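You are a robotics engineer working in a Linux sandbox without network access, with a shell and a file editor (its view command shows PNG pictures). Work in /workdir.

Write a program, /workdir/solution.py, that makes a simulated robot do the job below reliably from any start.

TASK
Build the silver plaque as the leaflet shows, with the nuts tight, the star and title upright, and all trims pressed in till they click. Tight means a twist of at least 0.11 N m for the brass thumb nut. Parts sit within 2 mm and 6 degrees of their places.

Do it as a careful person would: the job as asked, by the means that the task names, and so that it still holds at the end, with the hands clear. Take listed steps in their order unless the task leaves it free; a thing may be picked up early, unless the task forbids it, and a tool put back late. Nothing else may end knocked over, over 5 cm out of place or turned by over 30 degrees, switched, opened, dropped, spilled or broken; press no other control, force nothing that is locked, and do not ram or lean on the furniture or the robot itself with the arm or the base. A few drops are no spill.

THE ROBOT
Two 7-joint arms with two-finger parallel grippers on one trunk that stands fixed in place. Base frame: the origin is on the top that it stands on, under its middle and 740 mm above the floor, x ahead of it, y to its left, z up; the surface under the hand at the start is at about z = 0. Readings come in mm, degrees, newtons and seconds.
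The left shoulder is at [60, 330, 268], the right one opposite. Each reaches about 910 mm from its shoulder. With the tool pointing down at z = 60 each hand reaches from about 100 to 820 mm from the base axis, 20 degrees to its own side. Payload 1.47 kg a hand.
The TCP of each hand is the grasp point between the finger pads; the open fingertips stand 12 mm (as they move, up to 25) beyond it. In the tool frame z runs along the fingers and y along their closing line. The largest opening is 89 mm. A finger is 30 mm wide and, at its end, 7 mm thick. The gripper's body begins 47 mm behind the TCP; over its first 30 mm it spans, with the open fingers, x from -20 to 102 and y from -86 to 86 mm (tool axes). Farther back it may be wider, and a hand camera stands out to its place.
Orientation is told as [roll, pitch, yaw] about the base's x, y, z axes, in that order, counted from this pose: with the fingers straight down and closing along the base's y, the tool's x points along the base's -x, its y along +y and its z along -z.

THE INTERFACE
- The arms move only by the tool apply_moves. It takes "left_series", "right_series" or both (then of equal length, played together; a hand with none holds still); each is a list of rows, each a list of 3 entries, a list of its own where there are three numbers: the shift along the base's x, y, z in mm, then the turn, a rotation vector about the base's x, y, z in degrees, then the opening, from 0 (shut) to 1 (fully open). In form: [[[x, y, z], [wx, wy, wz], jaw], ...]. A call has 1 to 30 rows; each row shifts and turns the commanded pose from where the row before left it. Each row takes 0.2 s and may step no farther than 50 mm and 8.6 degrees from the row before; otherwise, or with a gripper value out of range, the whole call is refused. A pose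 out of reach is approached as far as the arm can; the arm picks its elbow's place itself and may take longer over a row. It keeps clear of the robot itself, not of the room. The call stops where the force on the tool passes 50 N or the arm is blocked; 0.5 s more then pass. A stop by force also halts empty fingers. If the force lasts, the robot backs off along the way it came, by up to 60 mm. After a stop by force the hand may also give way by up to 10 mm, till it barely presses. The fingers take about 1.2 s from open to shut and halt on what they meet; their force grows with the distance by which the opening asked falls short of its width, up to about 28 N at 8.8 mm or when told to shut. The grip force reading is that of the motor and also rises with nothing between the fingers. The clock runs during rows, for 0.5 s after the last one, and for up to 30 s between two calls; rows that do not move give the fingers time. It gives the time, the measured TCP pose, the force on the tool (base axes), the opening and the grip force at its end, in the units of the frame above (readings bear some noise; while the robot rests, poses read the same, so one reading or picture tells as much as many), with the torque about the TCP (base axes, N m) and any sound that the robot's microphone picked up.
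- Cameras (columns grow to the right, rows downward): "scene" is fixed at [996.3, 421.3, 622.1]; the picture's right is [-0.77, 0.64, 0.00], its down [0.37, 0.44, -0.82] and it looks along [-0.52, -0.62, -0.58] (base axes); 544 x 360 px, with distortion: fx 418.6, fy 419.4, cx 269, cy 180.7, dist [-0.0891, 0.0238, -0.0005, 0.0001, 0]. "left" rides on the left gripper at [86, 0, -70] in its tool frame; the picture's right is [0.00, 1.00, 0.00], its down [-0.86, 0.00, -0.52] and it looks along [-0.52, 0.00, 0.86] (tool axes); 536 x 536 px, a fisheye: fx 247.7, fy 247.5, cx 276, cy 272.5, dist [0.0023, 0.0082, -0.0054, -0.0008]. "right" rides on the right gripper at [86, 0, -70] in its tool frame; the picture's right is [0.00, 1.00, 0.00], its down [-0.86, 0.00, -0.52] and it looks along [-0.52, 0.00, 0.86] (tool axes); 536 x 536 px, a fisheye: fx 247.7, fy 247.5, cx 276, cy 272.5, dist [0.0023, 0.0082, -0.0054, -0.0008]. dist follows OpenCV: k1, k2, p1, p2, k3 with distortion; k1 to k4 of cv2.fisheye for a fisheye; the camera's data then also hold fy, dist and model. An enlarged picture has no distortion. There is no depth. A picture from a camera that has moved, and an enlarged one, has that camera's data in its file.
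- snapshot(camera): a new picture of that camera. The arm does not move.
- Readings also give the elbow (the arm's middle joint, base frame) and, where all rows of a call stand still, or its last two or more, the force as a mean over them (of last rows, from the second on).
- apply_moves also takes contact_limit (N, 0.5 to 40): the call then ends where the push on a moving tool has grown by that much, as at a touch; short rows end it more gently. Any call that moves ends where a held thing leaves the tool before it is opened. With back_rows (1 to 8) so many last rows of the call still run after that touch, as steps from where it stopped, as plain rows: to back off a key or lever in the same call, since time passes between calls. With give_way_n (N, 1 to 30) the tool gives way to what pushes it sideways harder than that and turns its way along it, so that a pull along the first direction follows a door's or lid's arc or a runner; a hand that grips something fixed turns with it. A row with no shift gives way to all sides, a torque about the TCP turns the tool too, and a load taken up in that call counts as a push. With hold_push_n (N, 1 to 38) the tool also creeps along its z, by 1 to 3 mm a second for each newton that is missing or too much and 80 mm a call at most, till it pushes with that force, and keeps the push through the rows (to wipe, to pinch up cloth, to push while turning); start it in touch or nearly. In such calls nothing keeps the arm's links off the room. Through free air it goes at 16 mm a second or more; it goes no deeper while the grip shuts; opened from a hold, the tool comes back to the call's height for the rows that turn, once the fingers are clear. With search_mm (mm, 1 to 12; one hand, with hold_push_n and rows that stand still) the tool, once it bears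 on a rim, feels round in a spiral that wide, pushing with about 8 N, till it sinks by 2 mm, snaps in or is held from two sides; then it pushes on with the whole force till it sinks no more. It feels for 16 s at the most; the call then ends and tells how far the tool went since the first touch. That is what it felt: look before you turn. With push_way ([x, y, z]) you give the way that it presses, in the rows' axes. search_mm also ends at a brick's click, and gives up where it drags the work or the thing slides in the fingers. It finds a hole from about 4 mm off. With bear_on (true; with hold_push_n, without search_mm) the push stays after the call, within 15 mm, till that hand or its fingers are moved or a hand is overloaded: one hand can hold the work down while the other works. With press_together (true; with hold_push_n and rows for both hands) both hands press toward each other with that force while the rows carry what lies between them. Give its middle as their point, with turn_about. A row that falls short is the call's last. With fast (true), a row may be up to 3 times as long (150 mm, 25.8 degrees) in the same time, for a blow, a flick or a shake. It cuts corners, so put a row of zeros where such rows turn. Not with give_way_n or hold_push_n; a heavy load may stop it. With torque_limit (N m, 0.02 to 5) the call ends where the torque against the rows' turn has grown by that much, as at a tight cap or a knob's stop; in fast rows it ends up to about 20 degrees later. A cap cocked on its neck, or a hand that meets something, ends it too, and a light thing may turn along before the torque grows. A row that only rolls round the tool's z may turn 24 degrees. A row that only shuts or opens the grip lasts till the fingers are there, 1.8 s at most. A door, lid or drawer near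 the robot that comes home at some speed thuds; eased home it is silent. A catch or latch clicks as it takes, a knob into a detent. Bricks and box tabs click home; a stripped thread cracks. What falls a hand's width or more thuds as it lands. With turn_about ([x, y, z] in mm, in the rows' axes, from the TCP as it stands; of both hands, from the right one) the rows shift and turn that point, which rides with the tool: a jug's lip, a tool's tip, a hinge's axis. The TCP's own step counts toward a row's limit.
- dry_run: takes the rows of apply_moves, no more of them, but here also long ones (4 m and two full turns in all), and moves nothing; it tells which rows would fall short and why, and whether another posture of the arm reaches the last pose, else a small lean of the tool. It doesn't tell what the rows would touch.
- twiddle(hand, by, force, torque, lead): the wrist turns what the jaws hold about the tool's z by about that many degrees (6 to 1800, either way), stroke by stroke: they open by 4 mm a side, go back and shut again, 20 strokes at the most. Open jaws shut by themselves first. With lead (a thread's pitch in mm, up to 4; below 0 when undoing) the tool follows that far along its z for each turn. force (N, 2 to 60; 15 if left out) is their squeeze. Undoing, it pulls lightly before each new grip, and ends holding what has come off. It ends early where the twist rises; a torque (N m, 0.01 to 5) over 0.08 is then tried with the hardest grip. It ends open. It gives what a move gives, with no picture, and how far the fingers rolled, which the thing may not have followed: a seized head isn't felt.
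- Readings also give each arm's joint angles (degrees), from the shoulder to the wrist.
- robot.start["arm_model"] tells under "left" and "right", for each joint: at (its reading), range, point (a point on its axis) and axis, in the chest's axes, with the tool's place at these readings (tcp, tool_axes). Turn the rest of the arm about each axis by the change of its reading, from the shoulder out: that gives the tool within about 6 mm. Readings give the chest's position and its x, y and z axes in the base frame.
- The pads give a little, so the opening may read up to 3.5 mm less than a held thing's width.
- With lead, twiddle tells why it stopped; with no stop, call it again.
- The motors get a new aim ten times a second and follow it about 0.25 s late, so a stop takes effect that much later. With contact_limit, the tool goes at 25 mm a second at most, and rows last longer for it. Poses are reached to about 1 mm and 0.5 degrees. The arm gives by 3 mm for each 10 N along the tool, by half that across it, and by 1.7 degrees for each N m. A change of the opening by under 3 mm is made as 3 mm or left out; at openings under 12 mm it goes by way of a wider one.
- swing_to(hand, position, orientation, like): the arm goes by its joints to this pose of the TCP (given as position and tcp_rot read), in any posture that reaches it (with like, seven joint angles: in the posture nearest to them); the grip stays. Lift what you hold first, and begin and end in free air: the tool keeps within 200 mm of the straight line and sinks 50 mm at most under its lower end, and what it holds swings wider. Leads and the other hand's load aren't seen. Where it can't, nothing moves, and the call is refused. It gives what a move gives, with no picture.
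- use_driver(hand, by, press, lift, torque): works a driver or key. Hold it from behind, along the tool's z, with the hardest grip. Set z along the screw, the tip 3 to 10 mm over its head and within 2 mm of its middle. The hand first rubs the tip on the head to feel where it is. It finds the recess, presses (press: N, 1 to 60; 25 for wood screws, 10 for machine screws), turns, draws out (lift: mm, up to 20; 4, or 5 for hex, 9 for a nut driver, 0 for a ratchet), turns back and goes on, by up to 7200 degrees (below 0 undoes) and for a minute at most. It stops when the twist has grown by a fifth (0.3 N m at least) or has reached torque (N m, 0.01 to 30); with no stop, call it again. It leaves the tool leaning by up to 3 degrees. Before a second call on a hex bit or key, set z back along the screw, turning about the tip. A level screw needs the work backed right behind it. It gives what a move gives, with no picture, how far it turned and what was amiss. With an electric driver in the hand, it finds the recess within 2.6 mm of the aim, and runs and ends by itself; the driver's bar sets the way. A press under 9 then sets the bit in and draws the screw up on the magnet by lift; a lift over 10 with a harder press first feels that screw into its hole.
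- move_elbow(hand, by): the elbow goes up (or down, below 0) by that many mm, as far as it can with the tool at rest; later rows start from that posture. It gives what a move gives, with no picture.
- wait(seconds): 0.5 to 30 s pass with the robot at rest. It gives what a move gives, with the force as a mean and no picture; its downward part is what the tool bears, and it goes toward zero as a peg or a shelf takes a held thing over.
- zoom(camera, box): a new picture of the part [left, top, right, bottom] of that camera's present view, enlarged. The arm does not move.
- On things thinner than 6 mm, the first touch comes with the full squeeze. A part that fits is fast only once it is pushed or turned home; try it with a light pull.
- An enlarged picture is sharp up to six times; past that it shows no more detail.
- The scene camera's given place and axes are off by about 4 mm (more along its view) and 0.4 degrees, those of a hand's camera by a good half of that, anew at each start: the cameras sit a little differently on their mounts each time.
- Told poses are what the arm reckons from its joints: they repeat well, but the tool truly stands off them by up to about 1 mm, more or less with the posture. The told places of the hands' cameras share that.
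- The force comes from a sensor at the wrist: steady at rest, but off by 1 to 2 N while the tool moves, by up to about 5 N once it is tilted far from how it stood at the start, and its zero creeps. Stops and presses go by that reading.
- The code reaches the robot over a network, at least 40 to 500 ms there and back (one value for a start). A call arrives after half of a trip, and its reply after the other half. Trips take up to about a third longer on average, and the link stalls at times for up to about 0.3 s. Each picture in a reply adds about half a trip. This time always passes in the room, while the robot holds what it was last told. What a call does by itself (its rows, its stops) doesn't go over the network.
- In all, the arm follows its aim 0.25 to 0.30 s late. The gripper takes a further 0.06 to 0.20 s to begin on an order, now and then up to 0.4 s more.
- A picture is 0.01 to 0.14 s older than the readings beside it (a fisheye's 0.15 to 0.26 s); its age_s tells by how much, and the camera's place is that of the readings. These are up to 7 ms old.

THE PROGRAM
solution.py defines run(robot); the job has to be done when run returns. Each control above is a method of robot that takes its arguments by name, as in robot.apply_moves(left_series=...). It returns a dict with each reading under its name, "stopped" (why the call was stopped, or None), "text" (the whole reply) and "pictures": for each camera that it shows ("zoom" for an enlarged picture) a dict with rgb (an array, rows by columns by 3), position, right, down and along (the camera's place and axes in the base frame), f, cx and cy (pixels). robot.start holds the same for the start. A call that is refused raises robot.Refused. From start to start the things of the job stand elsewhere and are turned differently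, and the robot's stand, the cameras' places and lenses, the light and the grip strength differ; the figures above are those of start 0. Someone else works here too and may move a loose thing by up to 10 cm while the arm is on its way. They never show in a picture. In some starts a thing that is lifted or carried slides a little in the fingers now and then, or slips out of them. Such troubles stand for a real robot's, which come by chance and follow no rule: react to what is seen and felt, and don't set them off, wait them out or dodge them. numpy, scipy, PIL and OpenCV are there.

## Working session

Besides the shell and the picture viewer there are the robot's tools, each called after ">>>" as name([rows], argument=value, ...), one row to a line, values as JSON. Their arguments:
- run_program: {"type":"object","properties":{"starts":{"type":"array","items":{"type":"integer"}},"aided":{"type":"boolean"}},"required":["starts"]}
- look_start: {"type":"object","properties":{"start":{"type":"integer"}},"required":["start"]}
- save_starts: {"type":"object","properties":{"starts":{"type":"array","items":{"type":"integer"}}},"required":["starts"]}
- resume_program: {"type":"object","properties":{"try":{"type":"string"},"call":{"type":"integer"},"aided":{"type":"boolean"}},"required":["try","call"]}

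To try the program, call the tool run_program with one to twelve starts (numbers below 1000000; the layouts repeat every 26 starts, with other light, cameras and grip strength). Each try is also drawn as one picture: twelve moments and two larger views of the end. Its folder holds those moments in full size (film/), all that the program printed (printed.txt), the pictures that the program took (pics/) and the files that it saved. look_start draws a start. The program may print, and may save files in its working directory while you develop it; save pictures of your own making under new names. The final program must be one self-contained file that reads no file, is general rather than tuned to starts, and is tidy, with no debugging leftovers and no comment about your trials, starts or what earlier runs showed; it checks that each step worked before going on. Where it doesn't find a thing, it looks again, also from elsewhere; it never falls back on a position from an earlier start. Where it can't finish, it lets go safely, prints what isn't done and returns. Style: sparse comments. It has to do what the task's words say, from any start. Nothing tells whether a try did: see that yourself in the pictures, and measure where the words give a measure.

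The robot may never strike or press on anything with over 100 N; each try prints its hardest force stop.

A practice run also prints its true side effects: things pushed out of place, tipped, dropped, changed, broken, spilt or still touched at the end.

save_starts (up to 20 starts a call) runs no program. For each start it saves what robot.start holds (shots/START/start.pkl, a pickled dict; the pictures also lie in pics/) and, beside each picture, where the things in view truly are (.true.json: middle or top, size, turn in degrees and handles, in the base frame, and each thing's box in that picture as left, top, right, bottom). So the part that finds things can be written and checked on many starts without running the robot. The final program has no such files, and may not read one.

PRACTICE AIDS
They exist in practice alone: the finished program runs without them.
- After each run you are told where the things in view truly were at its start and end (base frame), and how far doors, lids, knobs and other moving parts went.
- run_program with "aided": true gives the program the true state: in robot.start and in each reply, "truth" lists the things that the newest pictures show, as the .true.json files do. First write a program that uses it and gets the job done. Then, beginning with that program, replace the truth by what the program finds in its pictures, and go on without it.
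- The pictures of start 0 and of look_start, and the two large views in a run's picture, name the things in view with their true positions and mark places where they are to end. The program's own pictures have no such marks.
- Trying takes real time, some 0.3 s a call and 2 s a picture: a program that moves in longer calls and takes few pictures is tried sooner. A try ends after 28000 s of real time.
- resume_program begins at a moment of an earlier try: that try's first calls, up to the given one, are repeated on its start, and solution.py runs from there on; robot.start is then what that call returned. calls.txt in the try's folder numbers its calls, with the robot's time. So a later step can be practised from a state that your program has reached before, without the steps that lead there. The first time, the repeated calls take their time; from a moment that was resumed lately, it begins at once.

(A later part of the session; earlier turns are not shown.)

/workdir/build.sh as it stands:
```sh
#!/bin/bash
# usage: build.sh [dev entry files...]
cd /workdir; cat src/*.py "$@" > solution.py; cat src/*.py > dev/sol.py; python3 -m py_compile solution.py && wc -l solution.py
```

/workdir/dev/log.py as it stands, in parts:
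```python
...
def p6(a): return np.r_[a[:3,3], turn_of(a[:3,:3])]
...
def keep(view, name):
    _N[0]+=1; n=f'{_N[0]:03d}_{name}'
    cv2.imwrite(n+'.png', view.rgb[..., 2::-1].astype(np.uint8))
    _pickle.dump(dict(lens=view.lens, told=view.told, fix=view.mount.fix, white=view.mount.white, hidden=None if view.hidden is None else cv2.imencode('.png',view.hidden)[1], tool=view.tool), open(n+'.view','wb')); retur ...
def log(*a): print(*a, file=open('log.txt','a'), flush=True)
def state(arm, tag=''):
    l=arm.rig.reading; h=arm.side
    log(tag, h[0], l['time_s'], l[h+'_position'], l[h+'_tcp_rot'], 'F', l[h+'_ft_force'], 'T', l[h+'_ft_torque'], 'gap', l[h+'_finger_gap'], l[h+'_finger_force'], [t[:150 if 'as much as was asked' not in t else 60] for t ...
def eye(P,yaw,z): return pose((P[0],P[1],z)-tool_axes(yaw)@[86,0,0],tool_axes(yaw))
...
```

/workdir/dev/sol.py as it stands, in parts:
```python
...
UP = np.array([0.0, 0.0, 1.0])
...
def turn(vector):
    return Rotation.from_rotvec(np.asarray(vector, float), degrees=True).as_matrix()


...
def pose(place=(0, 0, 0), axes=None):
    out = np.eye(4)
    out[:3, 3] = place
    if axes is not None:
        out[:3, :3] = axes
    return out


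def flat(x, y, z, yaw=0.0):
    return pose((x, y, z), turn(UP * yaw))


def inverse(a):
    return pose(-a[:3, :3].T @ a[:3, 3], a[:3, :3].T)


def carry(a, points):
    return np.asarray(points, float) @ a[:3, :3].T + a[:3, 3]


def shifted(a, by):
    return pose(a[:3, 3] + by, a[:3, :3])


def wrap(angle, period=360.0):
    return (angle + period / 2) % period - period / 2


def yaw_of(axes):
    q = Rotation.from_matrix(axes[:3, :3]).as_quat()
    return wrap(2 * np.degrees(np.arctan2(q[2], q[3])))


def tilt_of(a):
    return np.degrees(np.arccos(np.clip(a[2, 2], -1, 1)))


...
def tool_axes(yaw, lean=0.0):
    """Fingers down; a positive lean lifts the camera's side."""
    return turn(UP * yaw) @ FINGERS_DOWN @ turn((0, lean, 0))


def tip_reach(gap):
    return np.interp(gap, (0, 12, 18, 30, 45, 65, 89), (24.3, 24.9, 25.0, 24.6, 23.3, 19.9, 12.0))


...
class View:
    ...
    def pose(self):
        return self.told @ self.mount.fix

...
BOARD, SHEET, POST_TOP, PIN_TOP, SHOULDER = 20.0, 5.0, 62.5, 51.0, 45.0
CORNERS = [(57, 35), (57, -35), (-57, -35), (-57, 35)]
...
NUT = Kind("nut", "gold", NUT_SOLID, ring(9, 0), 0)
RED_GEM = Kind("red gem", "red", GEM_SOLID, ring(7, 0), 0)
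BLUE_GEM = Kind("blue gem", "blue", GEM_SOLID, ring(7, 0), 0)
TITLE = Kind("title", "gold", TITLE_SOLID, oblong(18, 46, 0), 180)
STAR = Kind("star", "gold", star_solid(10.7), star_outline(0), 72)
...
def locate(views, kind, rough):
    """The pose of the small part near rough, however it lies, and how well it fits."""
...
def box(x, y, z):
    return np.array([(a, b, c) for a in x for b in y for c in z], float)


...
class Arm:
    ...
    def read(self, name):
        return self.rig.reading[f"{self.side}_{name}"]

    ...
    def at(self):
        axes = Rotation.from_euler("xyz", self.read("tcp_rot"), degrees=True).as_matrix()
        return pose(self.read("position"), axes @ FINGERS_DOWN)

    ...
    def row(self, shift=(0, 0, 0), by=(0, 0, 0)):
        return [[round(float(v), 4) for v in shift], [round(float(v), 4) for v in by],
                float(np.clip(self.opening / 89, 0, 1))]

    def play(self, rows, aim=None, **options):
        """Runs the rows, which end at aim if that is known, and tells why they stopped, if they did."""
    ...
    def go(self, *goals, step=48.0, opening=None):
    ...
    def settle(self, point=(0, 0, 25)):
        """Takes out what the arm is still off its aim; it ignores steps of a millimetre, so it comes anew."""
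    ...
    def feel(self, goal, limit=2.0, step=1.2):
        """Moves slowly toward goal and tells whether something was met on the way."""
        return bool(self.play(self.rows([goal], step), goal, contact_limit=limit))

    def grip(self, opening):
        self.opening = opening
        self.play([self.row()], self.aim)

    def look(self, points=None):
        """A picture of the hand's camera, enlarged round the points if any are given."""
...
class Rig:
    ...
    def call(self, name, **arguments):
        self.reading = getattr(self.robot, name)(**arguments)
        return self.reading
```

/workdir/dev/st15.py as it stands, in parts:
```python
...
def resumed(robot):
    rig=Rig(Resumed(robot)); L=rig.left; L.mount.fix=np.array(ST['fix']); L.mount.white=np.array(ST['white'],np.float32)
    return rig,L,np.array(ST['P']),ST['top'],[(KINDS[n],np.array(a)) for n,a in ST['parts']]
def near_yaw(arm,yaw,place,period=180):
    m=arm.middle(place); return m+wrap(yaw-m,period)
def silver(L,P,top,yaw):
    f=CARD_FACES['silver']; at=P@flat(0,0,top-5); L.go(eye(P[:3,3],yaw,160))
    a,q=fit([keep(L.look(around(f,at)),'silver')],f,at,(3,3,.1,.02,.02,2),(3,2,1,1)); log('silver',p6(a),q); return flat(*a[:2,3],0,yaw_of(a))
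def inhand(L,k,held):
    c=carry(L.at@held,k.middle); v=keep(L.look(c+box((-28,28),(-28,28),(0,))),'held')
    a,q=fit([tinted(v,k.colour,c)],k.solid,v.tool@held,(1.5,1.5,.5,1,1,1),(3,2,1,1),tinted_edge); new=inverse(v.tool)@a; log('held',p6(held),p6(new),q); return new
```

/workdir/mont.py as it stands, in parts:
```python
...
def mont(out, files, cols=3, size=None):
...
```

```bash
cd /workdir; cut -c1-330 runs/015_start15/log.txt; ls runs/015_start15
```

```text
at l 428.5 [397.4, 134.0, 33.2] [-0.2, -0.2, 179.8] F [-0.2, 0.4, 0.7] T [-0.06, -0.02, 0.0] gap 25.6 0.0 ["left joints allow a turn about the tool's z of: [250.0, -130.0]"] {"left joints allow a turn about the tool's z of": [250.0, -130.0]}
grip l 430.1 [397.4, 134.1, 33.2] [-0.2, -0.2, 179.8] F [-0.3, 0.6, 0.8] T [-0.08, -0.03, 0.0] gap 15.5 17.3 ["left joints allow a turn about the tool's z of: [250.0, -130.0]"] {"left joints allow a turn about the tool's z of": [250.0, -130.0]}
lift l 433.1 [396.7, 134.0, 130.8] [-0.2, -0.2, 179.8] F [-0.1, 0.2, 0.6] T [-0.03, -0.01, 0.0] gap 15.5 17.2 ["left joints allow a turn about the tool's z of: [260.0, -140.0]"] {"left joints allow a turn about the tool's z of": [260.0, -140.0]}
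held [  0.45   0.    26.99 179.8   -0.31  -0.31] [  0.43  -0.09  26.61 179.88  -0.29   0.45] 0.8036372759184198
hover l 438.7 [361.0, -69.4, 91.1] [-0.2, -0.2, 179.8] F [-0.2, 0.4, 0.8] T [-0.06, -0.02, 0.0] gap 15.5 17.3 ["left joints allow a turn about the tool's z of: [270.0, -90.0]"] {"left joints allow a turn about the tool's z of": [270.0, -90.0]}
  off [ 1.11 -0.36  0.39] [-0.2 -0.2  0.2]
in l 441.3 [362.1, -69.8, 83.6] [-0.3, -0.2, 179.8] F [-0.2, 0.4, 0.6] T [-0.05, -0.02, 0.0] gap 15.5 16.8 ["left joints allow a turn about the tool's z of: [270.0, -90.0]"] {"left joints allow a turn about the tool's z of": [270.0, -90.0]}
down l 443.4 [362.0, -69.3, 73.2] [-0.2, -0.2, 179.8] F [0.2, 0.4, 0.8] T [-0.06, 0.03, -0.01] gap 15.5 17.2 ["left joints allow a turn about the tool's z of: [270.0, -90.0]"] {"left joints allow a turn about the tool's z of": [270.0, -90.0]}
  z off -0.019982667947502364
at l 453.4 [574.2, 140.9, 32.6] [0.0, -0.4, 179.8] F [0.0, 0.2, 0.7] T [-0.03, 0.0, 0.0] gap 26.0 0.0 ["left joints allow a turn about the tool's z of: [230.0, -140.0]"] {"left joints allow a turn about the tool's z of": [230.0, -140.0]}
grip l 454.9 [574.1, 140.9, 32.7] [-0.1, -0.4, 179.8] F [-0.1, 0.2, 0.8] T [-0.02, -0.01, 0.0] gap 15.5 17.9 ["left joints allow a turn about the tool's z of: [230.0, -140.0]"] {"left joints allow a turn about the tool's z of": [230.0, -140.0]}
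lift l 457.8 [574.1, 140.5, 130.2] [-0.1, -0.4, 179.8] F [-0.2, 0.1, 0.7] T [0.0, -0.02, -0.01] gap 15.5 17.3 ["left joints allow a turn about the tool's z of: [230.0, -140.0]"] {"left joints allow a turn about the tool's z of": [230.0, -140.0]}
held [  0.66   0.    26.73 179.9   -0.31  -0.63] [  0.28  -0.09  26.21 179.89  -0.33   0.33] 0.779017221960946
hover l 463.4 [361.8, 1.1, 90.7] [-0.1, -0.4, 179.8] F [-0.1, 0.3, 0.7] T [-0.04, -0.01, -0.01] gap 15.5 17.3 ["left joints allow a turn about the tool's z of: [270.0, -110.0]"] {"left joints allow a turn about the tool's z of": [270.0, -110.0]}
  off [ 0.26 -0.81  0.54] [-0.1 -0.4  0.2]
in l 466.0 [361.9, 0.9, 83.3] [-0.1, -0.4, 179.8] F [0.0, 0.1, 0.6] T [-0.01, 0.01, 0.02] gap 15.5 17.9 ["left joints allow a turn about the tool's z of: [270.0, -110.0]"] {"left joints allow a turn about the tool's z of": [270.0, -110.0]}
down l 468.0 [362.3, 0.4, 77.4] [-0.1, -0.4, 179.8] F [0.0, 0.4, 1.1] T [-0.04, -0.01, -0.01] gap 15.5 18.0 ["left joints allow a turn about the tool's z of: [270.0, -110.0]", 'stopped in row 6 (left hand): the force on the tool changed '] {"left joints allow a turn about the tool's z of": [270.0, -110.0]}
  z off 4.440497659529626
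at l 477.9 [619.1, 111.2, 26.1] [0.2, 0.1, -180.0] F [-0.1, 0.3, 0.6] T [-0.04, 0.0, 0.0] gap 26.0 0.1 ["left joints allow a turn about the tool's z of: [230.0, -130.0]"] {"left joints allow a turn about the tool's z of": [230.0, -130.0]}
grip l 479.8 [619.2, 111.3, 26.3] [0.2, 0.2, -180.0] F [-0.2, 0.2, 0.8] T [-0.02, -0.01, 0.0] gap 14.7 16.1 ["left joints allow a turn about the tool's z of: [230.0, -130.0]"] {"left joints allow a turn about the tool's z of": [230.0, -130.0]}
lift l 483.1 [619.0, 110.6, 129.8] [0.2, 0.2, -180.0] F [0.0, 0.1, 0.5] T [-0.01, 0.0, 0.01] gap 14.7 16.4 ["left joints allow a turn about the tool's z of: [230.0, -140.0]"] {"left joints allow a turn about the tool's z of": [230.0, -140.0]}
held [  -0.09    0.     26.17 -179.8     0.     -0.31] [  -0.24   -0.03   25.81 -179.83   -0.04   -1.27] 0.8285004719763484
hover l 488.4 [476.6, 0.1, 90.1] [0.2, 0.1, -180.0] F [0.0, 0.2, 1.0] T [-0.03, 0.01, 0.01] gap 14.7 16.7 ["left joints allow a turn about the tool's z of: [250.0, -110.0]"] {"left joints allow a turn about the tool's z of": [250.0, -110.0]}
  off [-0.02  0.21  0.57] [0.2 0.1 0. ]
in l 491.0 [476.7, 0.1, 83.3] [0.2, 0.2, -180.0] F [-0.2, 0.2, 0.9] T [-0.03, -0.02, 0.01] gap 14.7 16.5 ["left joints allow a turn about the tool's z of: [250.0, -110.0]"] {"left joints allow a turn about the tool's z of": [250.0, -110.0]}
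down l 493.1 [476.7, -0.0, 77.0] [0.2, 0.2, -180.0] F [0.0, 0.1, 1.2] T [0.01, 0.0, 0.0] gap 14.7 16.4 ["left joints allow a turn about the tool's z of: [250.0, -110.0]", 'stopped in row 6 (left hand): the force on the tool changed '] {"left joints allow a turn about the tool's z of": [250.0, -110.0]}
  z off 4.602549382067366
at l 502.9 [535.2, 292.8, 33.0] [-0.1, -0.1, -180.0] F [0.0, 0.3, 0.4] T [-0.04, 0.01, 0.01] gap 25.2 0.1 ["left joints allow a turn about the tool's z of: [220.0, -160.0]"] {"left joints allow a turn about the tool's z of": [220.0, -160.0]}
grip l 505.1 [535.2, 292.7, 33.1] [-0.1, -0.1, -180.0] F [0.1, 0.2, 0.5] T [-0.04, 0.02, 0.01] gap 14.7 16.8 ["left joints allow a turn about the tool's z of: [220.0, -160.0]"] {"left joints allow a turn about the tool's z of": [220.0, -160.0]}
lift l 508.2 [535.5, 291.7, 130.5] [-0.1, -0.1, -180.0] F [0.3, 0.2, 0.6] T [-0.03, 0.05, 0.0] gap 14.7 16.1 ["left joints allow a turn about the tool's z of: [220.0, -160.0]"] {"left joints allow a turn about the tool's z of": [220.0, -160.0]}
held [  0.56   0.    27.27 179.9   -0.    -0.16] [  0.09  -0.08  26.86 179.93   0.02   0.76] 0.8025779165303898
hover l 514.2 [475.5, -69.4, 92.0] [-0.1, 0.0, -180.0] F [-0.1, 0.2, 0.7] T [-0.03, 0.0, 0.01] gap 14.7 16.5 ["left joints allow a turn about the tool's z of: [250.0, -100.0]"] {"left joints allow a turn about the tool's z of": [250.0, -100.0]}
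  off [ 0.41 -0.43 -0.23] [-0.1 -0.  -0. ]
in l 516.8 [475.5, -69.3, 85.0] [-0.1, 0.0, -180.0] F [0.2, 0.0, 1.0] T [0.0, 0.04, 0.01] gap 14.7 16.0 ["left joints allow a turn about the tool's z of: [250.0, -100.0]"] {"left joints allow a turn about the tool's z of": [250.0, -100.0]}
down l 518.9 [475.6, -69.0, 77.4] [-0.1, -0.1, -180.0] F [0.1, 0.2, 0.4] T [-0.03, 0.03, 0.0] gap 14.7 16.3 ["left joints allow a turn about the tool's z of: [250.0, -100.0]", 'stopped in row 6 (left hand): the force on the tool changed '] {"left joints allow a turn about the tool's z of": [250.0, -100.0]}
  z off 3.904144196389069
silver [419.55 -34.96  41.11   0.01   0.   179.95] 0.912523590680038
at l 531.3 [578.3, 64.5, 30.6] [-0.2, 0.0, -180.0] F [-1.5, 1.3, 4.5] T [0.09, 0.04, 0.01] gap 27.5 0.7 ["left joints allow a turn about the tool's z of: [240.0, -120.0]"] {"left joints allow a turn about the tool's z of": [240.0, -120.0]}
grip l 533.6 [578.7, 64.5, 30.3] [-0.1, 0.0, -179.8] F [0.3, 0.9, 4.1] T [0.01, -0.01, 0.01] gap 16.8 16.5 ["left joints allow a turn about the tool's z of: [240.0, -120.0]"] {"left joints allow a turn about the tool's z of": [240.0, -120.0]}
lift l 536.6 [578.1, 64.3, 130.3] [-0.1, -0.2, -179.8] F [-0.3, -0.1, 0.3] T [0.01, -0.03, 0.01] gap 16.8 17.0 ["left joints allow a turn about the tool's z of: [240.0, -130.0]"] {"left joints allow a turn about the tool's z of": [240.0, -130.0]}
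held [ -0.23   0.    29.99 179.9    0.31  -0.  ] [ -0.74  -0.12  29.8  179.97   0.36  -0.12] 0.895084147965943
hover l 542.3 [361.8, -69.6, 94.1] [-0.2, -0.2, -179.8] F [0.1, 0.3, 0.9] T [-0.05, 0.02, 0.01] gap 16.8 16.0 ["left joints allow a turn about the tool's z of: [270.0, -90.0]"] {"left joints allow a turn about the tool's z of": [270.0, -90.0]}
  off [ 1.06 -0.42  0.39] [-0.2 -0.2 -0.2]
in l 544.7 [362.0, -69.6, 90.0] [-0.2, -0.2, -179.8] F [0.1, 0.1, 1.0] T [-0.02, 0.02, -0.01] gap 16.8 15.7 ["left joints allow a turn about the tool's z of: [270.0, -90.0]", 'stopped in row 6 (left hand): the force on the tool changed '] {"left joints allow a turn about the tool's z of": [270.0, -90.0]}
  z off -2.492314203212459
twiddle l 607.8 [365.7, -66.9, 87.8] [-0.6, -0.2, -70.3] F [0.1, 0.2, 0.8] T [-0.02, 0.03, 0.01] gap 26.0 0.1 ['fingers rolled: 1150.0', 'strokes: 7'] {'fingers rolled': 1150.0, 'strokes': 7}
time_s: 607.8
left_position: [365.7, -66.9, 87.8]
left_tcp_rot: [-0.6, -0.2, -70.3]
left_ft_force: [0.1, 0.2, 0.8]
left_mean force: [-0.13, 0.26, 0.74]
left_ft_torque: [-0.02, 0.03, 0.01]
left_finger_gap: 26.0
left_finger_force: 0.1
left_joint angles: [163.8, -64.2, -94.8, 114.8, -67.4, 75.1, -155.8]
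left_elbow: [329.9, 354.0, 392.0]
right_position: [399.7, -520.7, 300.0]
right_tcp_rot: [-0.1, -0.1, -89.9]
right_ft_force: [-0.5, -0.3, -0.4]
right_mean force: [-0.55, -0.38, -0.46]
right_ft_torque: [0.04, -0.07, 0.01]
right_finger_gap: 60.5
right_finger_force: 0.0
right_joint angles: [46.6, -40.1, -56.6, 120.6, -32.8, 85.3, -89.7]
right_elbow: [-23.0, -481.0, 511.1]
chest position: [0.1, -0.1, 267.9]
chest axes: [[1.0, 0.0, 0.0], [0.0, 1.0, 0.0], [0.0, 0.0, 1.0]]
fingers rolled: 1150.0
strokes: 7
twiddle l 669.0 [369.7, -66.2, 88.6] [-0.2, 0.7, -70.6] F [0.2, 0.0, 0.7] T [-0.01, 0.03, 0.01] gap 26.0 0.1 ['fingers rolled: 900.0', 'strokes: 6'] {'fingers rolled': 900.0, 'strokes': 6}
time_s: 669.0
left_position: [369.7, -66.2, 88.6]
left_tcp_rot: [-0.2, 0.7, -70.6]
left_ft_force: [0.2, 0.0, 0.7]
left_mean force: [-0.01, -0.15, 0.58]
left_ft_torque: [-0.01, 0.03, 0.01]
left_finger_gap: 26.0
left_finger_force: 0.1
left_joint angles: [164.5, -64.5, -94.7, 113.6, -67.5, 76.7, -156.4]
left_elbow: [331.0, 351.0, 390.1]
right_position: [399.7, -520.7, 300.0]
right_tcp_rot: [-0.1, -0.1, -89.9]
right_ft_force: [-0.6, -0.3, -0.4]
right_mean force: [-0.61, -0.41, -0.48]
right_ft_torque: [0.04, -0.08, 0.0]
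right_finger_gap: 60.5
right_finger_force: 0.1
right_joint angles: [46.5, -40.1, -56.6, 120.6, -32.7, 85.3, -89.7]
right_elbow: [-23.0, -481.0, 511.1]
chest position: [0.1, -0.1, 267.9]
chest axes: [[1.0, 0.0, 0.0], [0.0, 1.0, 0.0], [0.0, 0.0, 1.0]]
fingers rolled: 900.0
strokes: 6
twiddle l 696.3 [369.0, -66.3, 93.8] [1.1, -0.3, 60.1] F [0.1, -0.3, 1.3] T [0.0, -0.01, 0.03] gap 0.0 22.8 ['fingers rolled: 108.0', 'strokes: 2', 'stopped: the grip shut on nothing'] {'fingers rolled': 108.0, 'strokes': 2}
time_s: 696.3
left_position: [369.0, -66.3, 93.8]
left_tcp_rot: [1.1, -0.3, 60.1]
left_ft_force: [0.1, -0.3, 1.3]
left_mean force: [0.0, -0.69, 3.26]
left_ft_torque: [0.0, -0.01, 0.03]
left_finger_gap: 0.0
left_finger_force: 22.8
left_joint angles: [167.3, -48.1, -104.5, 114.6, -52.8, 64.3, -32.8]
left_elbow: [293.0, 330.0, 454.1]
right_position: [399.7, -520.7, 300.0]
right_tcp_rot: [-0.1, -0.1, -89.9]
right_ft_force: [-0.5, -0.4, -0.5]
right_mean force: [-0.57, -0.42, -0.46]
right_ft_torque: [0.06, -0.07, 0.01]
right_finger_gap: 60.5
right_finger_force: 0.0
right_joint angles: [46.5, -40.1, -56.6, 120.6, -32.7, 85.3, -89.7]
right_elbow: [-23.0, -481.0, 511.1]
chest position: [0.1, -0.1, 267.9]
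chest axes: [[1.0, 0.0, 0.0], [0.0, 1.0, 0.0], [0.0, 0.0, 1.0]]
fingers rolled: 108.0
strokes: 2
stopped: the grip shut on nothing
silver [420.67 -33.32  41.24   0.     0.   179.5 ] 0.24772352504909625
001_held.png
001_held.view
002_hover.png
002_hover.view
003_after.png
003_after.view
004_held.png
004_held.view
005_hover.png
005_hover.view
006_after.png
006_after.view
007_held.png
007_held.view
008_hover.png
008_hover.view
009_after.png
009_after.view
010_held.png
010_held.view
011_hover.png
011_hover.view
012_after.png
012_after.view
013_silver.png
013_silver.view
014_held.png
014_held.view
015_hover.png
015_hover.view
016_tw.png
016_tw.view
017_tw.png
017_tw.view
018_tw.png
018_tw.view
019_silver.png
019_silver.view
calls.txt
film
film.png
log.txt
pics
printed.txt
solution.py
```

```bash
cd /workdir; grep -n twiddle runs/015_start15/calls.txt; sed -n 372,392p runs/015_start15/calls.txt; cat mont.py; python3 -c "
from mont import mont
import glob
fs=['001_held','002_hover','003_after','006_after','014_held','015_hover','016_tw','017_tw','019_silver']
mont('v/a.png',['runs/015_start15/'+f+'.png' for f in fs],3,400)"
```

```text
381:381 607.8 s twiddle
383:383 669.0 s twiddle
385:385 696.3 s twiddle
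372 533.6 s apply_moves
373 535.1 s apply_moves
374 536.6 s apply_moves
375 538.9 s apply_moves
376 539.2 s zoom
377 540.7 s apply_moves
378 542.3 s apply_moves
379 542.6 s zoom
380 544.7 s apply_moves
381 607.8 s twiddle
382 608.1 s zoom
383 669.0 s twiddle
384 669.3 s zoom
385 696.3 s twiddle
386 696.6 s zoom
387 698.9 s apply_moves
388 703.0 s apply_moves
389 704.4 s apply_moves
390 704.8 s zoom
import sys,cv2,numpy as np
def mont(out, files, cols=3, size=None):
    g=[]
    for f in files:
        im=cv2.imread(f) if isinstance(f,str) else f
        if im is None: continue
        if size: im=cv2.resize(im,(size,int(round(im.shape[0]*size/im.shape[1]))),interpolation=cv2.INTER_AREA if size<im.shape[1] else cv2.INTER_CUBIC)
        if isinstance(f,str): cv2.putText(im,f.split('/')[-1][:-4],(3,14),0,0.5,(0,255,255),1)
        g.append(im)
    H=max(i.shape[0] for i in g); W=max(i.shape[1] for i in g)
    rows=(len(g)+cols-1)//cols
    o=np.zeros((rows*H,cols*W,3),np.uint8)
    for k,i in enumerate(g): o[k//cols*H:k//cols*H+i.shape[0],k%cols*W:k%cols*W+i.shape[1]]=i
    cv2.imwrite(out,o)
if __name__=='__main__':
    cols=int(sys.argv[1]); size=int(sys.argv[2]); mont('/workdir/v/a.png',sys.argv[3:],cols,size or None)
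```

View /workdir/v/a.png

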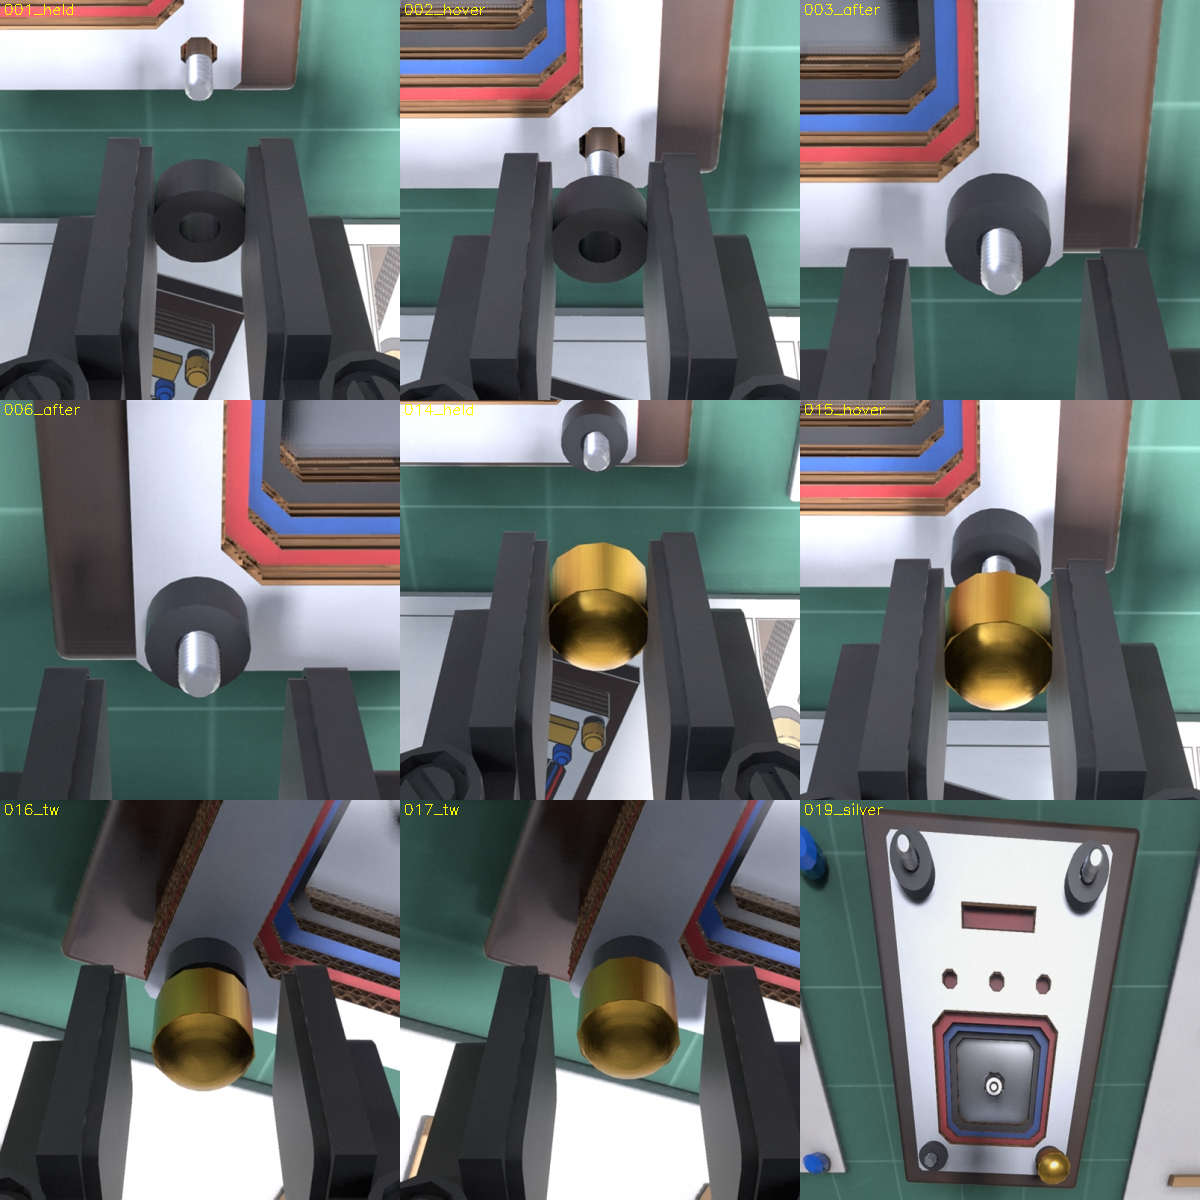

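```bash
cd /workdir; python3 - <<'EOF'
s=open('dev/log.py').read()
s=s.replace("""if t and not t.startswith(('left_','right_','chest','time_s'))], {k:v for k,v in l.items() if not k.startswith(('left_','right_','chest','time_s','text','pictures','stopped','truth'))})""","""if t and not t.startswith(('left_','right_','chest','time_s','left joints','right joints'))])""")
open('dev/log.py','w').write(s)
EOF
cat > dev/e11.py <<'EOF'
def run(robot):
    rig,L,P,top,parts=resumed(robot); state(L,'start')
    axis=L.at[:3,3].copy(); w=17.8; z=axis[2]
    rows=lambda n,a: [L.row(by=(0,0,a))]*n
    for i in range(16):
        L.grip(w+6); L.go(pose((*axis[:2],z),tool_axes(255))); 
        L.opening=w-4
        st=L.play([L.row()]+rows(9,-23.3),hold_push_n=4,torque_limit=0.1); state(L,f'stroke{i}'); z=L.at[2,3]-(0 if i else 0)
        if st: log(rig.reading['text']); break
    rig.call('wait',seconds=1); state(L,'wait')
    keep(L.look(carry(L.at,(0,0,25))+box((-28,28),(-28,28),(0,))),'tw')
    L.grip(w+6); L.go(shifted(L.at,UP*30),step=6); silver(L,P,top,180)
    L.go(pose((*axis[:2],z+30),tool_axes(255))); L.go(pose((*axis[:2],z),tool_axes(255)),step=5)
    L.grip(0)
    for i in range(14):
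        st=L.play(rows(3,-2)+[L.row()],hold_push_n=4); state(L,f'slow{i}')
    L.grip(w+6); L.go(shifted(L.at,UP*30),step=6); silver(L,P,top,180)
EOF
./build.sh dev/log.py dev/st15.py dev/e11.py
```

```text
756 solution.py
```

>>> resume_program(try="015_start15", call=380, aided=true)

```text
start 15: the program ran to its end; ended at 717 s after 63 calls; force stops 0; side effects: none; picture: runs/016_start15/film.png
truly, at the start (base frame, mm): plaque back middle [418.0, -35.0, 31.0], turned 90.0 degrees; brown window card middle [391.0, -305.0, 17.0], turned 90.0 degrees; black window card middle [549.0, -419.0, 17.0], turned 90.0 degrees; blue window card middle [391.0, -191.0, 17.0], turned 90.0 degrees; red window card middle [549.0, -305.0, 17.0], turned 90.0 degrees; silver window card middle [391.0, -419.0, 17.0], turned 90.0 degrees; mirror tile middle [549.0, -191.0, 16.0], turned 90.0 degrees; black collar middle [574.0, 140.0, 10.0], turned 147.0 degrees; black collar middle [397.0, 133.0, 10.0], turned -9.0 degrees; black collar middle [536.0, 292.0, 10.0], turned 109.0 degrees; black collar middle [619.0, 110.0, 4.0], turned -25.0 degrees; brass thumb nut middle [578.0, 64.0, 8.0], turned 113.0 degrees; brass thumb nut middle [467.0, 110.0, 14.0], turned 64.0 degrees; brass thumb nut middle [511.0, 220.0, 14.0], turned 90.0 degrees; brass thumb nut middle [497.0, 317.0, 9.0], turned 175.0 degrees; blue gem stud middle [507.0, 58.0, 8.0], turned -38.0 degrees
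truly, at the end (base frame, mm): plaque back middle [420.0, -35.0, 31.0], turned 89.0 degrees; brown window card middle [420.0, -35.0, 23.0], turned 89.0 degrees; black window card middle [420.0, -35.0, 28.0], turned 89.0 degrees; blue window card middle [420.0, -35.0, 33.0], turned 89.0 degrees; red window card middle [420.0, -36.0, 38.0], turned 89.0 degrees; silver window card middle [420.0, -35.0, 43.0], turned 89.0 degrees; mirror tile middle [401.0, -35.0, 22.0], turned 89.0 degrees; black collar middle [364.0, 1.0, 50.0], turned 150.0 degrees; black collar middle [362.0, -70.0, 50.0], turned -17.0 degrees; black collar middle [476.0, -71.0, 50.0], turned 112.0 degrees; black collar middle [478.0, -1.0, 50.0], turned -22.0 degrees; brass thumb nut middle [362.0, -70.0, 62.0], turned 79.0 degrees; brass thumb nut middle [469.0, 104.0, 14.0], turned 64.0 degrees; brass thumb nut middle [514.0, 214.0, 14.0], turned 89.0 degrees; brass thumb nut middle [497.0, 317.0, 9.0], turned 175.0 degrees; blue gem stud middle [507.0, 58.0, 8.0], turned -38.0 degrees
```

```bash
cd /workdir; cut -c1-300 runs/016_start15/log.txt | grep -v '^left_\|^right_\|^chest'
```

```text
start l 546.8 [362.2, -69.8, 90.4] [0.1, 0.0, -179.8] F [0.3, 0.4, 1.0] T [-0.04, 0.03, 0.02] gap 16.8 16.5 []
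stroke0 l 556.2 [361.9, -69.5, 89.5] [0.0, 0.1, 44.9] F [-1.1, -0.8, 0.6] T [-0.05, 0.05, 0.02] gap 18.1 15.8 []
stroke1 l 568.4 [362.0, -69.5, 88.3] [-0.2, -0.1, 45.4] F [0.1, 0.8, 3.3] T [0.06, 0.07, 0.02] gap 17.6 17.3 []
stroke2 l 580.1 [362.2, -69.4, 86.9] [0.1, 0.1, 45.5] F [-0.4, 0.8, 3.3] T [0.01, 0.1, -0.02] gap 16.8 18.3 []
stroke3 l 591.8 [361.6, -69.5, 85.0] [-0.2, -0.1, 45.0] F [-0.4, 1.1, 3.3] T [0.0, 0.06, 0.02] gap 18.1 18.1 []
stroke4 l 603.3 [362.3, -69.3, 83.1] [0.1, 0.0, 45.6] F [0.5, 0.5, 3.1] T [0.02, 0.06, -0.01] gap 17.6 18.8 []
stroke5 l 615.3 [362.3, -69.1, 81.6] [0.1, 0.0, 45.2] F [-0.1, -0.3, 3.0] T [0.04, 0.05, 0.02] gap 16.8 15.7 []
stroke6 l 627.3 [362.7, -69.3, 79.6] [0.1, 0.2, 45.0] F [0.4, 2.7, 3.8] T [0.09, 0.03, 0.03] gap 18.1 17.9 []
stroke7 l 638.4 [362.8, -69.7, 77.8] [-0.2, 0.0, 45.8] F [1.2, -1.5, 2.4] T [-0.01, 0.05, 0.03] gap 17.6 17.1 []
stroke8 l 650.1 [361.6, -69.9, 75.9] [0.3, -0.1, 45.0] F [-0.4, 1.4, 3.8] T [0.03, 0.06, 0.03] gap 16.8 16.1 []
stroke9 l 662.2 [361.9, -69.4, 74.3] [-0.2, 0.0, 45.5] F [-0.7, 0.6, 3.3] T [0.0, 0.01, 0.02] gap 18.1 17.6 []
stroke10 l 673.0 [362.0, -69.3, 73.2] [0.2, 0.2, -172.1] F [0.1, 0.5, 0.8] T [-0.03, 0.04, -0.09] gap 16.8 15.9 ['stopped in row 5 (left hand): the torque grew by the amount asked; the commanded pose is now the measured one']
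time_s: 673.0
left joints allow a turn about the tool's z of: [280.0, -80.0]
stopped in row 5 (left hand): the torque grew by the amount asked; the commanded pose is now the measured one
wait l 674.9 [362.0, -69.3, 73.2] [0.2, 0.3, -171.9] F [0.2, 0.1, 0.6] T [-0.03, -0.01, -0.01] gap 16.8 16.3 []
silver [419.95 -34.66  41.19   0.01  -0.   179.46] 0.9249710721142128
slow0 l 689.5 [362.1, -70.6, 73.1] [0.0, 0.2, -110.6] F [-2.6, 0.8, 5.2] T [0.04, 0.09, 0.09] gap 17.6 28.0 []
slow1 l 691.2 [362.1, -70.1, 73.0] [0.0, 0.0, -116.7] F [-2.0, -0.7, 3.3] T [0.02, 0.05, 0.04] gap 17.6 27.8 []
slow2 l 692.9 [362.4, -69.7, 72.6] [0.1, 0.0, -122.7] F [-1.2, 0.3, 3.6] T [0.01, 0.03, 0.03] gap 16.8 27.1 []
slow3 l 694.6 [362.5, -69.6, 72.5] [0.0, 0.0, -128.5] F [-1.7, 0.5, 3.7] T [-0.01, 0.06, 0.13] gap 16.8 28.1 []
slow4 l 696.3 [362.5, -69.6, 72.5] [0.0, 0.0, -134.7] F [-1.2, 0.4, 3.7] T [-0.01, 0.07, 0.07] gap 16.8 28.0 []
slow5 l 697.9 [362.5, -69.6, 72.5] [0.0, 0.0, -140.7] F [-1.9, 0.3, 4.2] T [-0.01, 0.05, 0.08] gap 16.8 27.9 []
slow6 l 699.6 [362.5, -69.5, 72.5] [0.0, 0.0, -146.6] F [-1.3, 1.1, 4.0] T [-0.01, 0.04, 0.08] gap 16.8 27.9 []
slow7 l 701.4 [362.5, -69.5, 72.5] [0.1, 0.0, -152.6] F [-1.6, 0.5, 3.8] T [0.0, 0.06, 0.07] gap 16.8 27.9 []
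slow8 l 703.1 [362.5, -69.5, 72.4] [0.1, -0.1, -158.5] F [-1.5, 0.5, 3.9] T [-0.03, 0.05, 0.07] gap 16.8 28.1 []
slow9 l 704.9 [362.5, -69.5, 72.4] [0.1, -0.1, -164.5] F [-1.2, 1.0, 3.9] T [-0.04, 0.08, 0.06] gap 16.8 27.9 []
slow10 l 706.6 [362.7, -69.4, 72.5] [0.1, -0.1, -170.2] F [-0.6, -1.0, 3.4] T [-0.03, 0.04, 0.27] gap 16.8 27.8 []
slow11 l 708.2 [362.7, -69.3, 72.5] [-0.1, 0.0, -176.2] F [-0.2, 2.7, 4.7] T [-0.05, 0.08, 0.22] gap 17.2 28.0 []
slow12 l 709.9 [362.5, -69.2, 72.4] [-0.1, 0.1, 177.6] F [-0.3, 0.9, 3.8] T [0.01, 0.03, 0.2] gap 17.6 28.2 []
slow13 l 711.7 [362.6, -69.3, 72.3] [-0.3, 0.2, 171.7] F [-0.4, 1.9, 3.3] T [-0.05, 0.03, 0.2] gap 18.1 28.0 []
silver [420.75 -34.98  41.18   0.01  -0.   179.08] 0.9192687614871832
```

View /workdir/runs/016_start15/film.png

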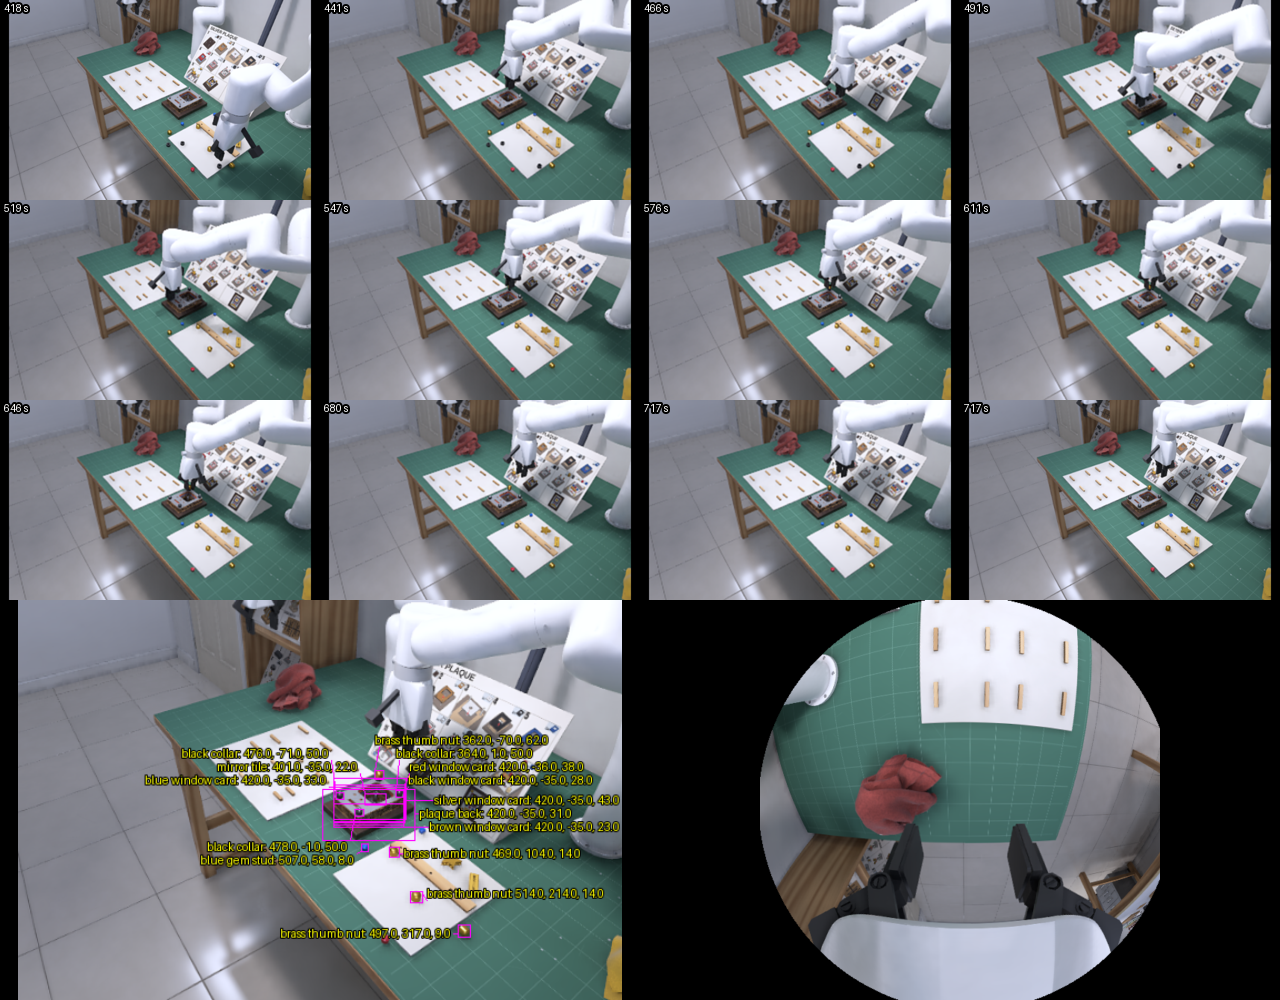

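```bash
cd /workdir; cat > dev/e12.py <<'EOF'
def relook(L,k,a):
    r=22 if not k.period else 36; vs=[]
    for yaw in (90,180,260):
        L.go(pose((*a[:2,3],100),tool_axes(yaw))); vs.append(keep(L.look(a[:3,3]+box((-r,r),(-r,r),(0,))),'p_'+k.name.replace(' ','')))
    b,q=locate(vs,k,carry(a,k.middle)); log(k.name,p6(b),round(tilt_of(b)),round(q,2)); return b
def pick(L,k,a,w,up,yaw,off=0):
    G=pose(a[:3,3]+UP*(up+tip_reach(w))+tool_axes(yaw)@[off,0,0],tool_axes(yaw))
    L.go(pose((*G[:2,3],110),G[:3,:3]),shifted(G,UP*18),opening=w+8); L.go(G,step=4); state(L,'at')
    L.grip(w-9); state(L,'grip'); held=inverse(L.at)@a; held[1,3]=0
    L.go(shifted(G,UP*10),step=5); L.go(pose((*G[:2,3],130),G[:3,:3])); state(L,'lift'); return held
def close(L,name): return keep(L.look(carry(L.at,(0,0,27))+box((-32,32),(-32,32),(0,))),name)
def run(robot):
    t0=_time.time(); rig,L,P,top,parts=resumed(robot); P=silver(L,P,top,180)
    nuts=[p for p in parts if p[0] is NUT and tilt_of(p[1])<5][1:]
    for n,((k,a),corner) in enumerate(zip(nuts,CORNERS[1:])):
        a=relook(L,k,a); w=17.8; held=pick(L,k,a,w,4,90)
        S=P@flat(*corner,POST_TOP); S=pose(S[:3,3],tool_axes(250)@held[:3,:3])
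        L.go(shifted(S@inverse(held),UP*40)); held=inhand(L,k,held); S=pose(S[:3,3]-tool_axes(250)@held[:3,3],tool_axes(250))
        L.go(shifted(S,UP*10)); L.go(shifted(S,UP*2),step=4); L.settle(held[:3,3]); state(L,'hover'); log('  off',*L.off(L.aim,held[:3,3]))
        met=L.feel(shifted(S,-UP*8),3,1); state(L,'in'); log('  z off',L.at[2,3]-S[2,3],L.read('joint angles'))
        axis=(P@flat(*corner,0))[:3,3]; z=L.at[2,3]; turned=0
        for i in range(16):
            L.opening=w-(4,9)[n]
            st=L.play([L.row()]+[L.row(by=(0,0,-23))]*9,hold_push_n=3,torque_limit=(0.1,0.15)[n]); state(L,f'stroke{i}')
            if st: break
            turned+=207; L.opening=w+6; G=pose((*axis[:2],z-turned/360),tool_axes(43))
            L.play([L.row()]+L.rows([G,pose(G[:3,3],tool_axes(250))]),pose(G[:3,3],tool_axes(250)))
        for i in range(2): rig.call('wait',seconds=0.5); state(L,'wait')
        close(L,'tw')
        L.grip(w+6); z=L.at[2,3]; L.go(pose((*axis[:2],z),tool_axes(250))); state(L,'zero'); L.grip(0)
        for i in range(10):
            st=L.play([L.row(by=(0,0,-2))]*8,hold_push_n=5,torque_limit=0.16); state(L,f'slow{i}')
            if st and i>2: break
        L.grip(w+6); state(L,'zero'); L.go(shifted(L.at,UP*30),step=6); P=silver(L,P,top,180); log('real',_time.time()-t0)
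    get=lambda kind:[a for k,a in parts if k is kind]
    for k,a,target,w,up,ty,off in [(TITLE,get(TITLE)[0],(-45,0),17,1.5,90,0),(RED_GEM,get(RED_GEM)[0],(-24,0),13.8,1.5,180,-6),(BLUE_GEM,get(BLUE_GEM)[0],(-24,22),13.8,1.5,135,-8),(STAR,get(STAR)[0],(19,0),39.4,2,90,0)]:
        a=relook(L,k,a)
        yaw=near_yaw(L,yaw_of(a)+90,a[:3,3],k.period) if k.period else 90 if k is BLUE_GEM else 180
        if k is STAR: a2=a@flat(2.1,0,0)
        held=pick(L,k,a if k is not STAR else a2,w,up,yaw,-off)
        if k is STAR: held=held@flat(-2.1,0,0)
        S=P@flat(*target,top if k is not STAR else SHOULDER); A=tool_axes(ty)
        L.go(pose(S[:3,3]+UP*40-A@held[:3,3],A)); held=inhand(L,k,held)
        if k.period: A=turn(UP*wrap(yaw_of(P)-yaw_of(A@held[:3,:3]),k.period))@A
        S=pose(S[:3,3]-A@held[:3,3],A)
        L.go(shifted(S,UP*16)); L.go(shifted(S,UP*8),step=4); L.settle(held[:3,3]); state(L,'hover'); log('  off',*L.off(L.aim,held[:3,3])); close(L,'hover')
        L.feel(shifted(S,-UP*2),2,1); state(L,'in'); log('  z off',L.at[2,3]-S[2,3]); close(L,'in')
        for F in (8,15,25,36):
            L.play([L.row()]*8,hold_push_n=F); state(L,f'push{F}'); log('  z off',L.at[2,3]-S[2,3])
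        close(L,'pushed')
        L.grip(w+4); L.go(shifted(L.at,UP*25),step=6); close(L,'after')
        L.grip(0); T=pose(carry(P,(*target,(top if k is not STAR else SHOULDER)+k.height+tip_reach(0))),tool_axes(90 if k is TITLE else 180))
        L.go(shifted(T,UP*25),shifted(T,UP*6)); L.feel(shifted(T,-UP*3),2,1); state(L,'top'); log('  z off',L.at[2,3]-T[2,3])
        L.play([L.row()]*12,hold_push_n=38); state(L,'press'); log('  z off',L.at[2,3]-T[2,3])
        L.go(shifted(T,UP*6)); L.feel(shifted(T,-UP*3),2,1); state(L,'top'); log('  z off',L.at[2,3]-T[2,3])
        L.go(shifted(T,UP*40)); P=silver(L,P,top,180); log('real',_time.time()-t0)
EOF
./build.sh dev/log.py dev/st15.py dev/e12.py; tail -1 runs/016_start15/calls.txt
```

```text
795 solution.py
443 716.9 s zoom
```

>>> resume_program(try="016_start15", call=443, aided=true)

```text
start 15: the program crashed; ended at 1067 s after 152 calls; force stops 0; side effects: pq title is still touched; picture: runs/017_start15/film.png
truly, at the start (base frame, mm): plaque back middle [418.0, -35.0, 31.0], turned 90.0 degrees; brown window card middle [391.0, -305.0, 17.0], turned 90.0 degrees; black window card middle [549.0, -419.0, 17.0], turned 90.0 degrees; blue window card middle [391.0, -191.0, 17.0], turned 90.0 degrees; red window card middle [549.0, -305.0, 17.0], turned 90.0 degrees; silver window card middle [391.0, -419.0, 17.0], turned 90.0 degrees; mirror tile middle [549.0, -191.0, 16.0], turned 90.0 degrees; black collar middle [574.0, 140.0, 10.0], turned 147.0 degrees; black collar middle [397.0, 133.0, 10.0], turned -9.0 degrees; black collar middle [536.0, 292.0, 10.0], turned 109.0 degrees; black collar middle [619.0, 110.0, 4.0], turned -25.0 degrees; brass thumb nut middle [578.0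, 64.0, 8.0], turned 113.0 degrees; brass thumb nut middle [467.0, 110.0, 14.0], turned 64.0 degrees; brass thumb nut middle [511.0, 220.0, 14.0], turned 90.0 degrees; brass thumb nut middle [497.0, 317.0, 9.0], turned 175.0 degrees; blue gem stud middle [507.0, 58.0, 8.0], turned -38.0 degrees
truly, at the end (base frame, mm): plaque back middle [421.0, -33.0, 31.0], turned 82.0 degrees; brown window card middle [421.0, -33.0, 23.0], turned 82.0 degrees; black window card middle [421.0, -33.0, 28.0], turned 82.0 degrees; blue window card middle [420.0, -33.0, 33.0], turned 82.0 degrees; red window card middle [420.0, -34.0, 38.0], turned 82.0 degrees; silver window card middle [421.0, -34.0, 43.0], turned 81.0 degrees; mirror tile middle [402.0, -31.0, 22.0], turned 82.0 degrees; black collar middle [370.0, 9.0, 50.0], turned 141.0 degrees; black collar middle [471.0, -76.0, 50.0], turned 105.0 degrees; black collar middle [482.0, -8.0, 50.0], turned -31.0 degrees; brass thumb nut middle [359.0, -60.0, 62.0], turned 72.0 degrees; brass thumb nut middle [482.0, -7.0, 62.0], turned 145.0 degrees; brass thumb nut middle [369.0, 9.0, 62.0], turned -137.0 degrees; brass thumb nut middle [497.0, 317.0, 9.0], turned 175.0 degrees; blue gem stud middle [507.0, 58.0, 8.0], turned -38.0 degrees; red gem stud middle [619.0, 248.0, 8.0], turned 142.0 degrees
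Traceback (most recent call last):
  File "solution.py", line 794, in run
    L.go(shifted(T,UP*6)); L.feel(shifted(T,-UP*3),2,1); state(L,'top'); log('  z off',L.at[2,3]-T[2,3])
    ~~~~^^^^^^^^^^^^^^^^^
  File "solution.py", line 656, in go
    raise Trouble(f"the {self.side} hand did not get to {goals[-1][:3, 3].round()}")
<run_path>.Trouble: the left hand did not get to [466. -39.  85.]
```

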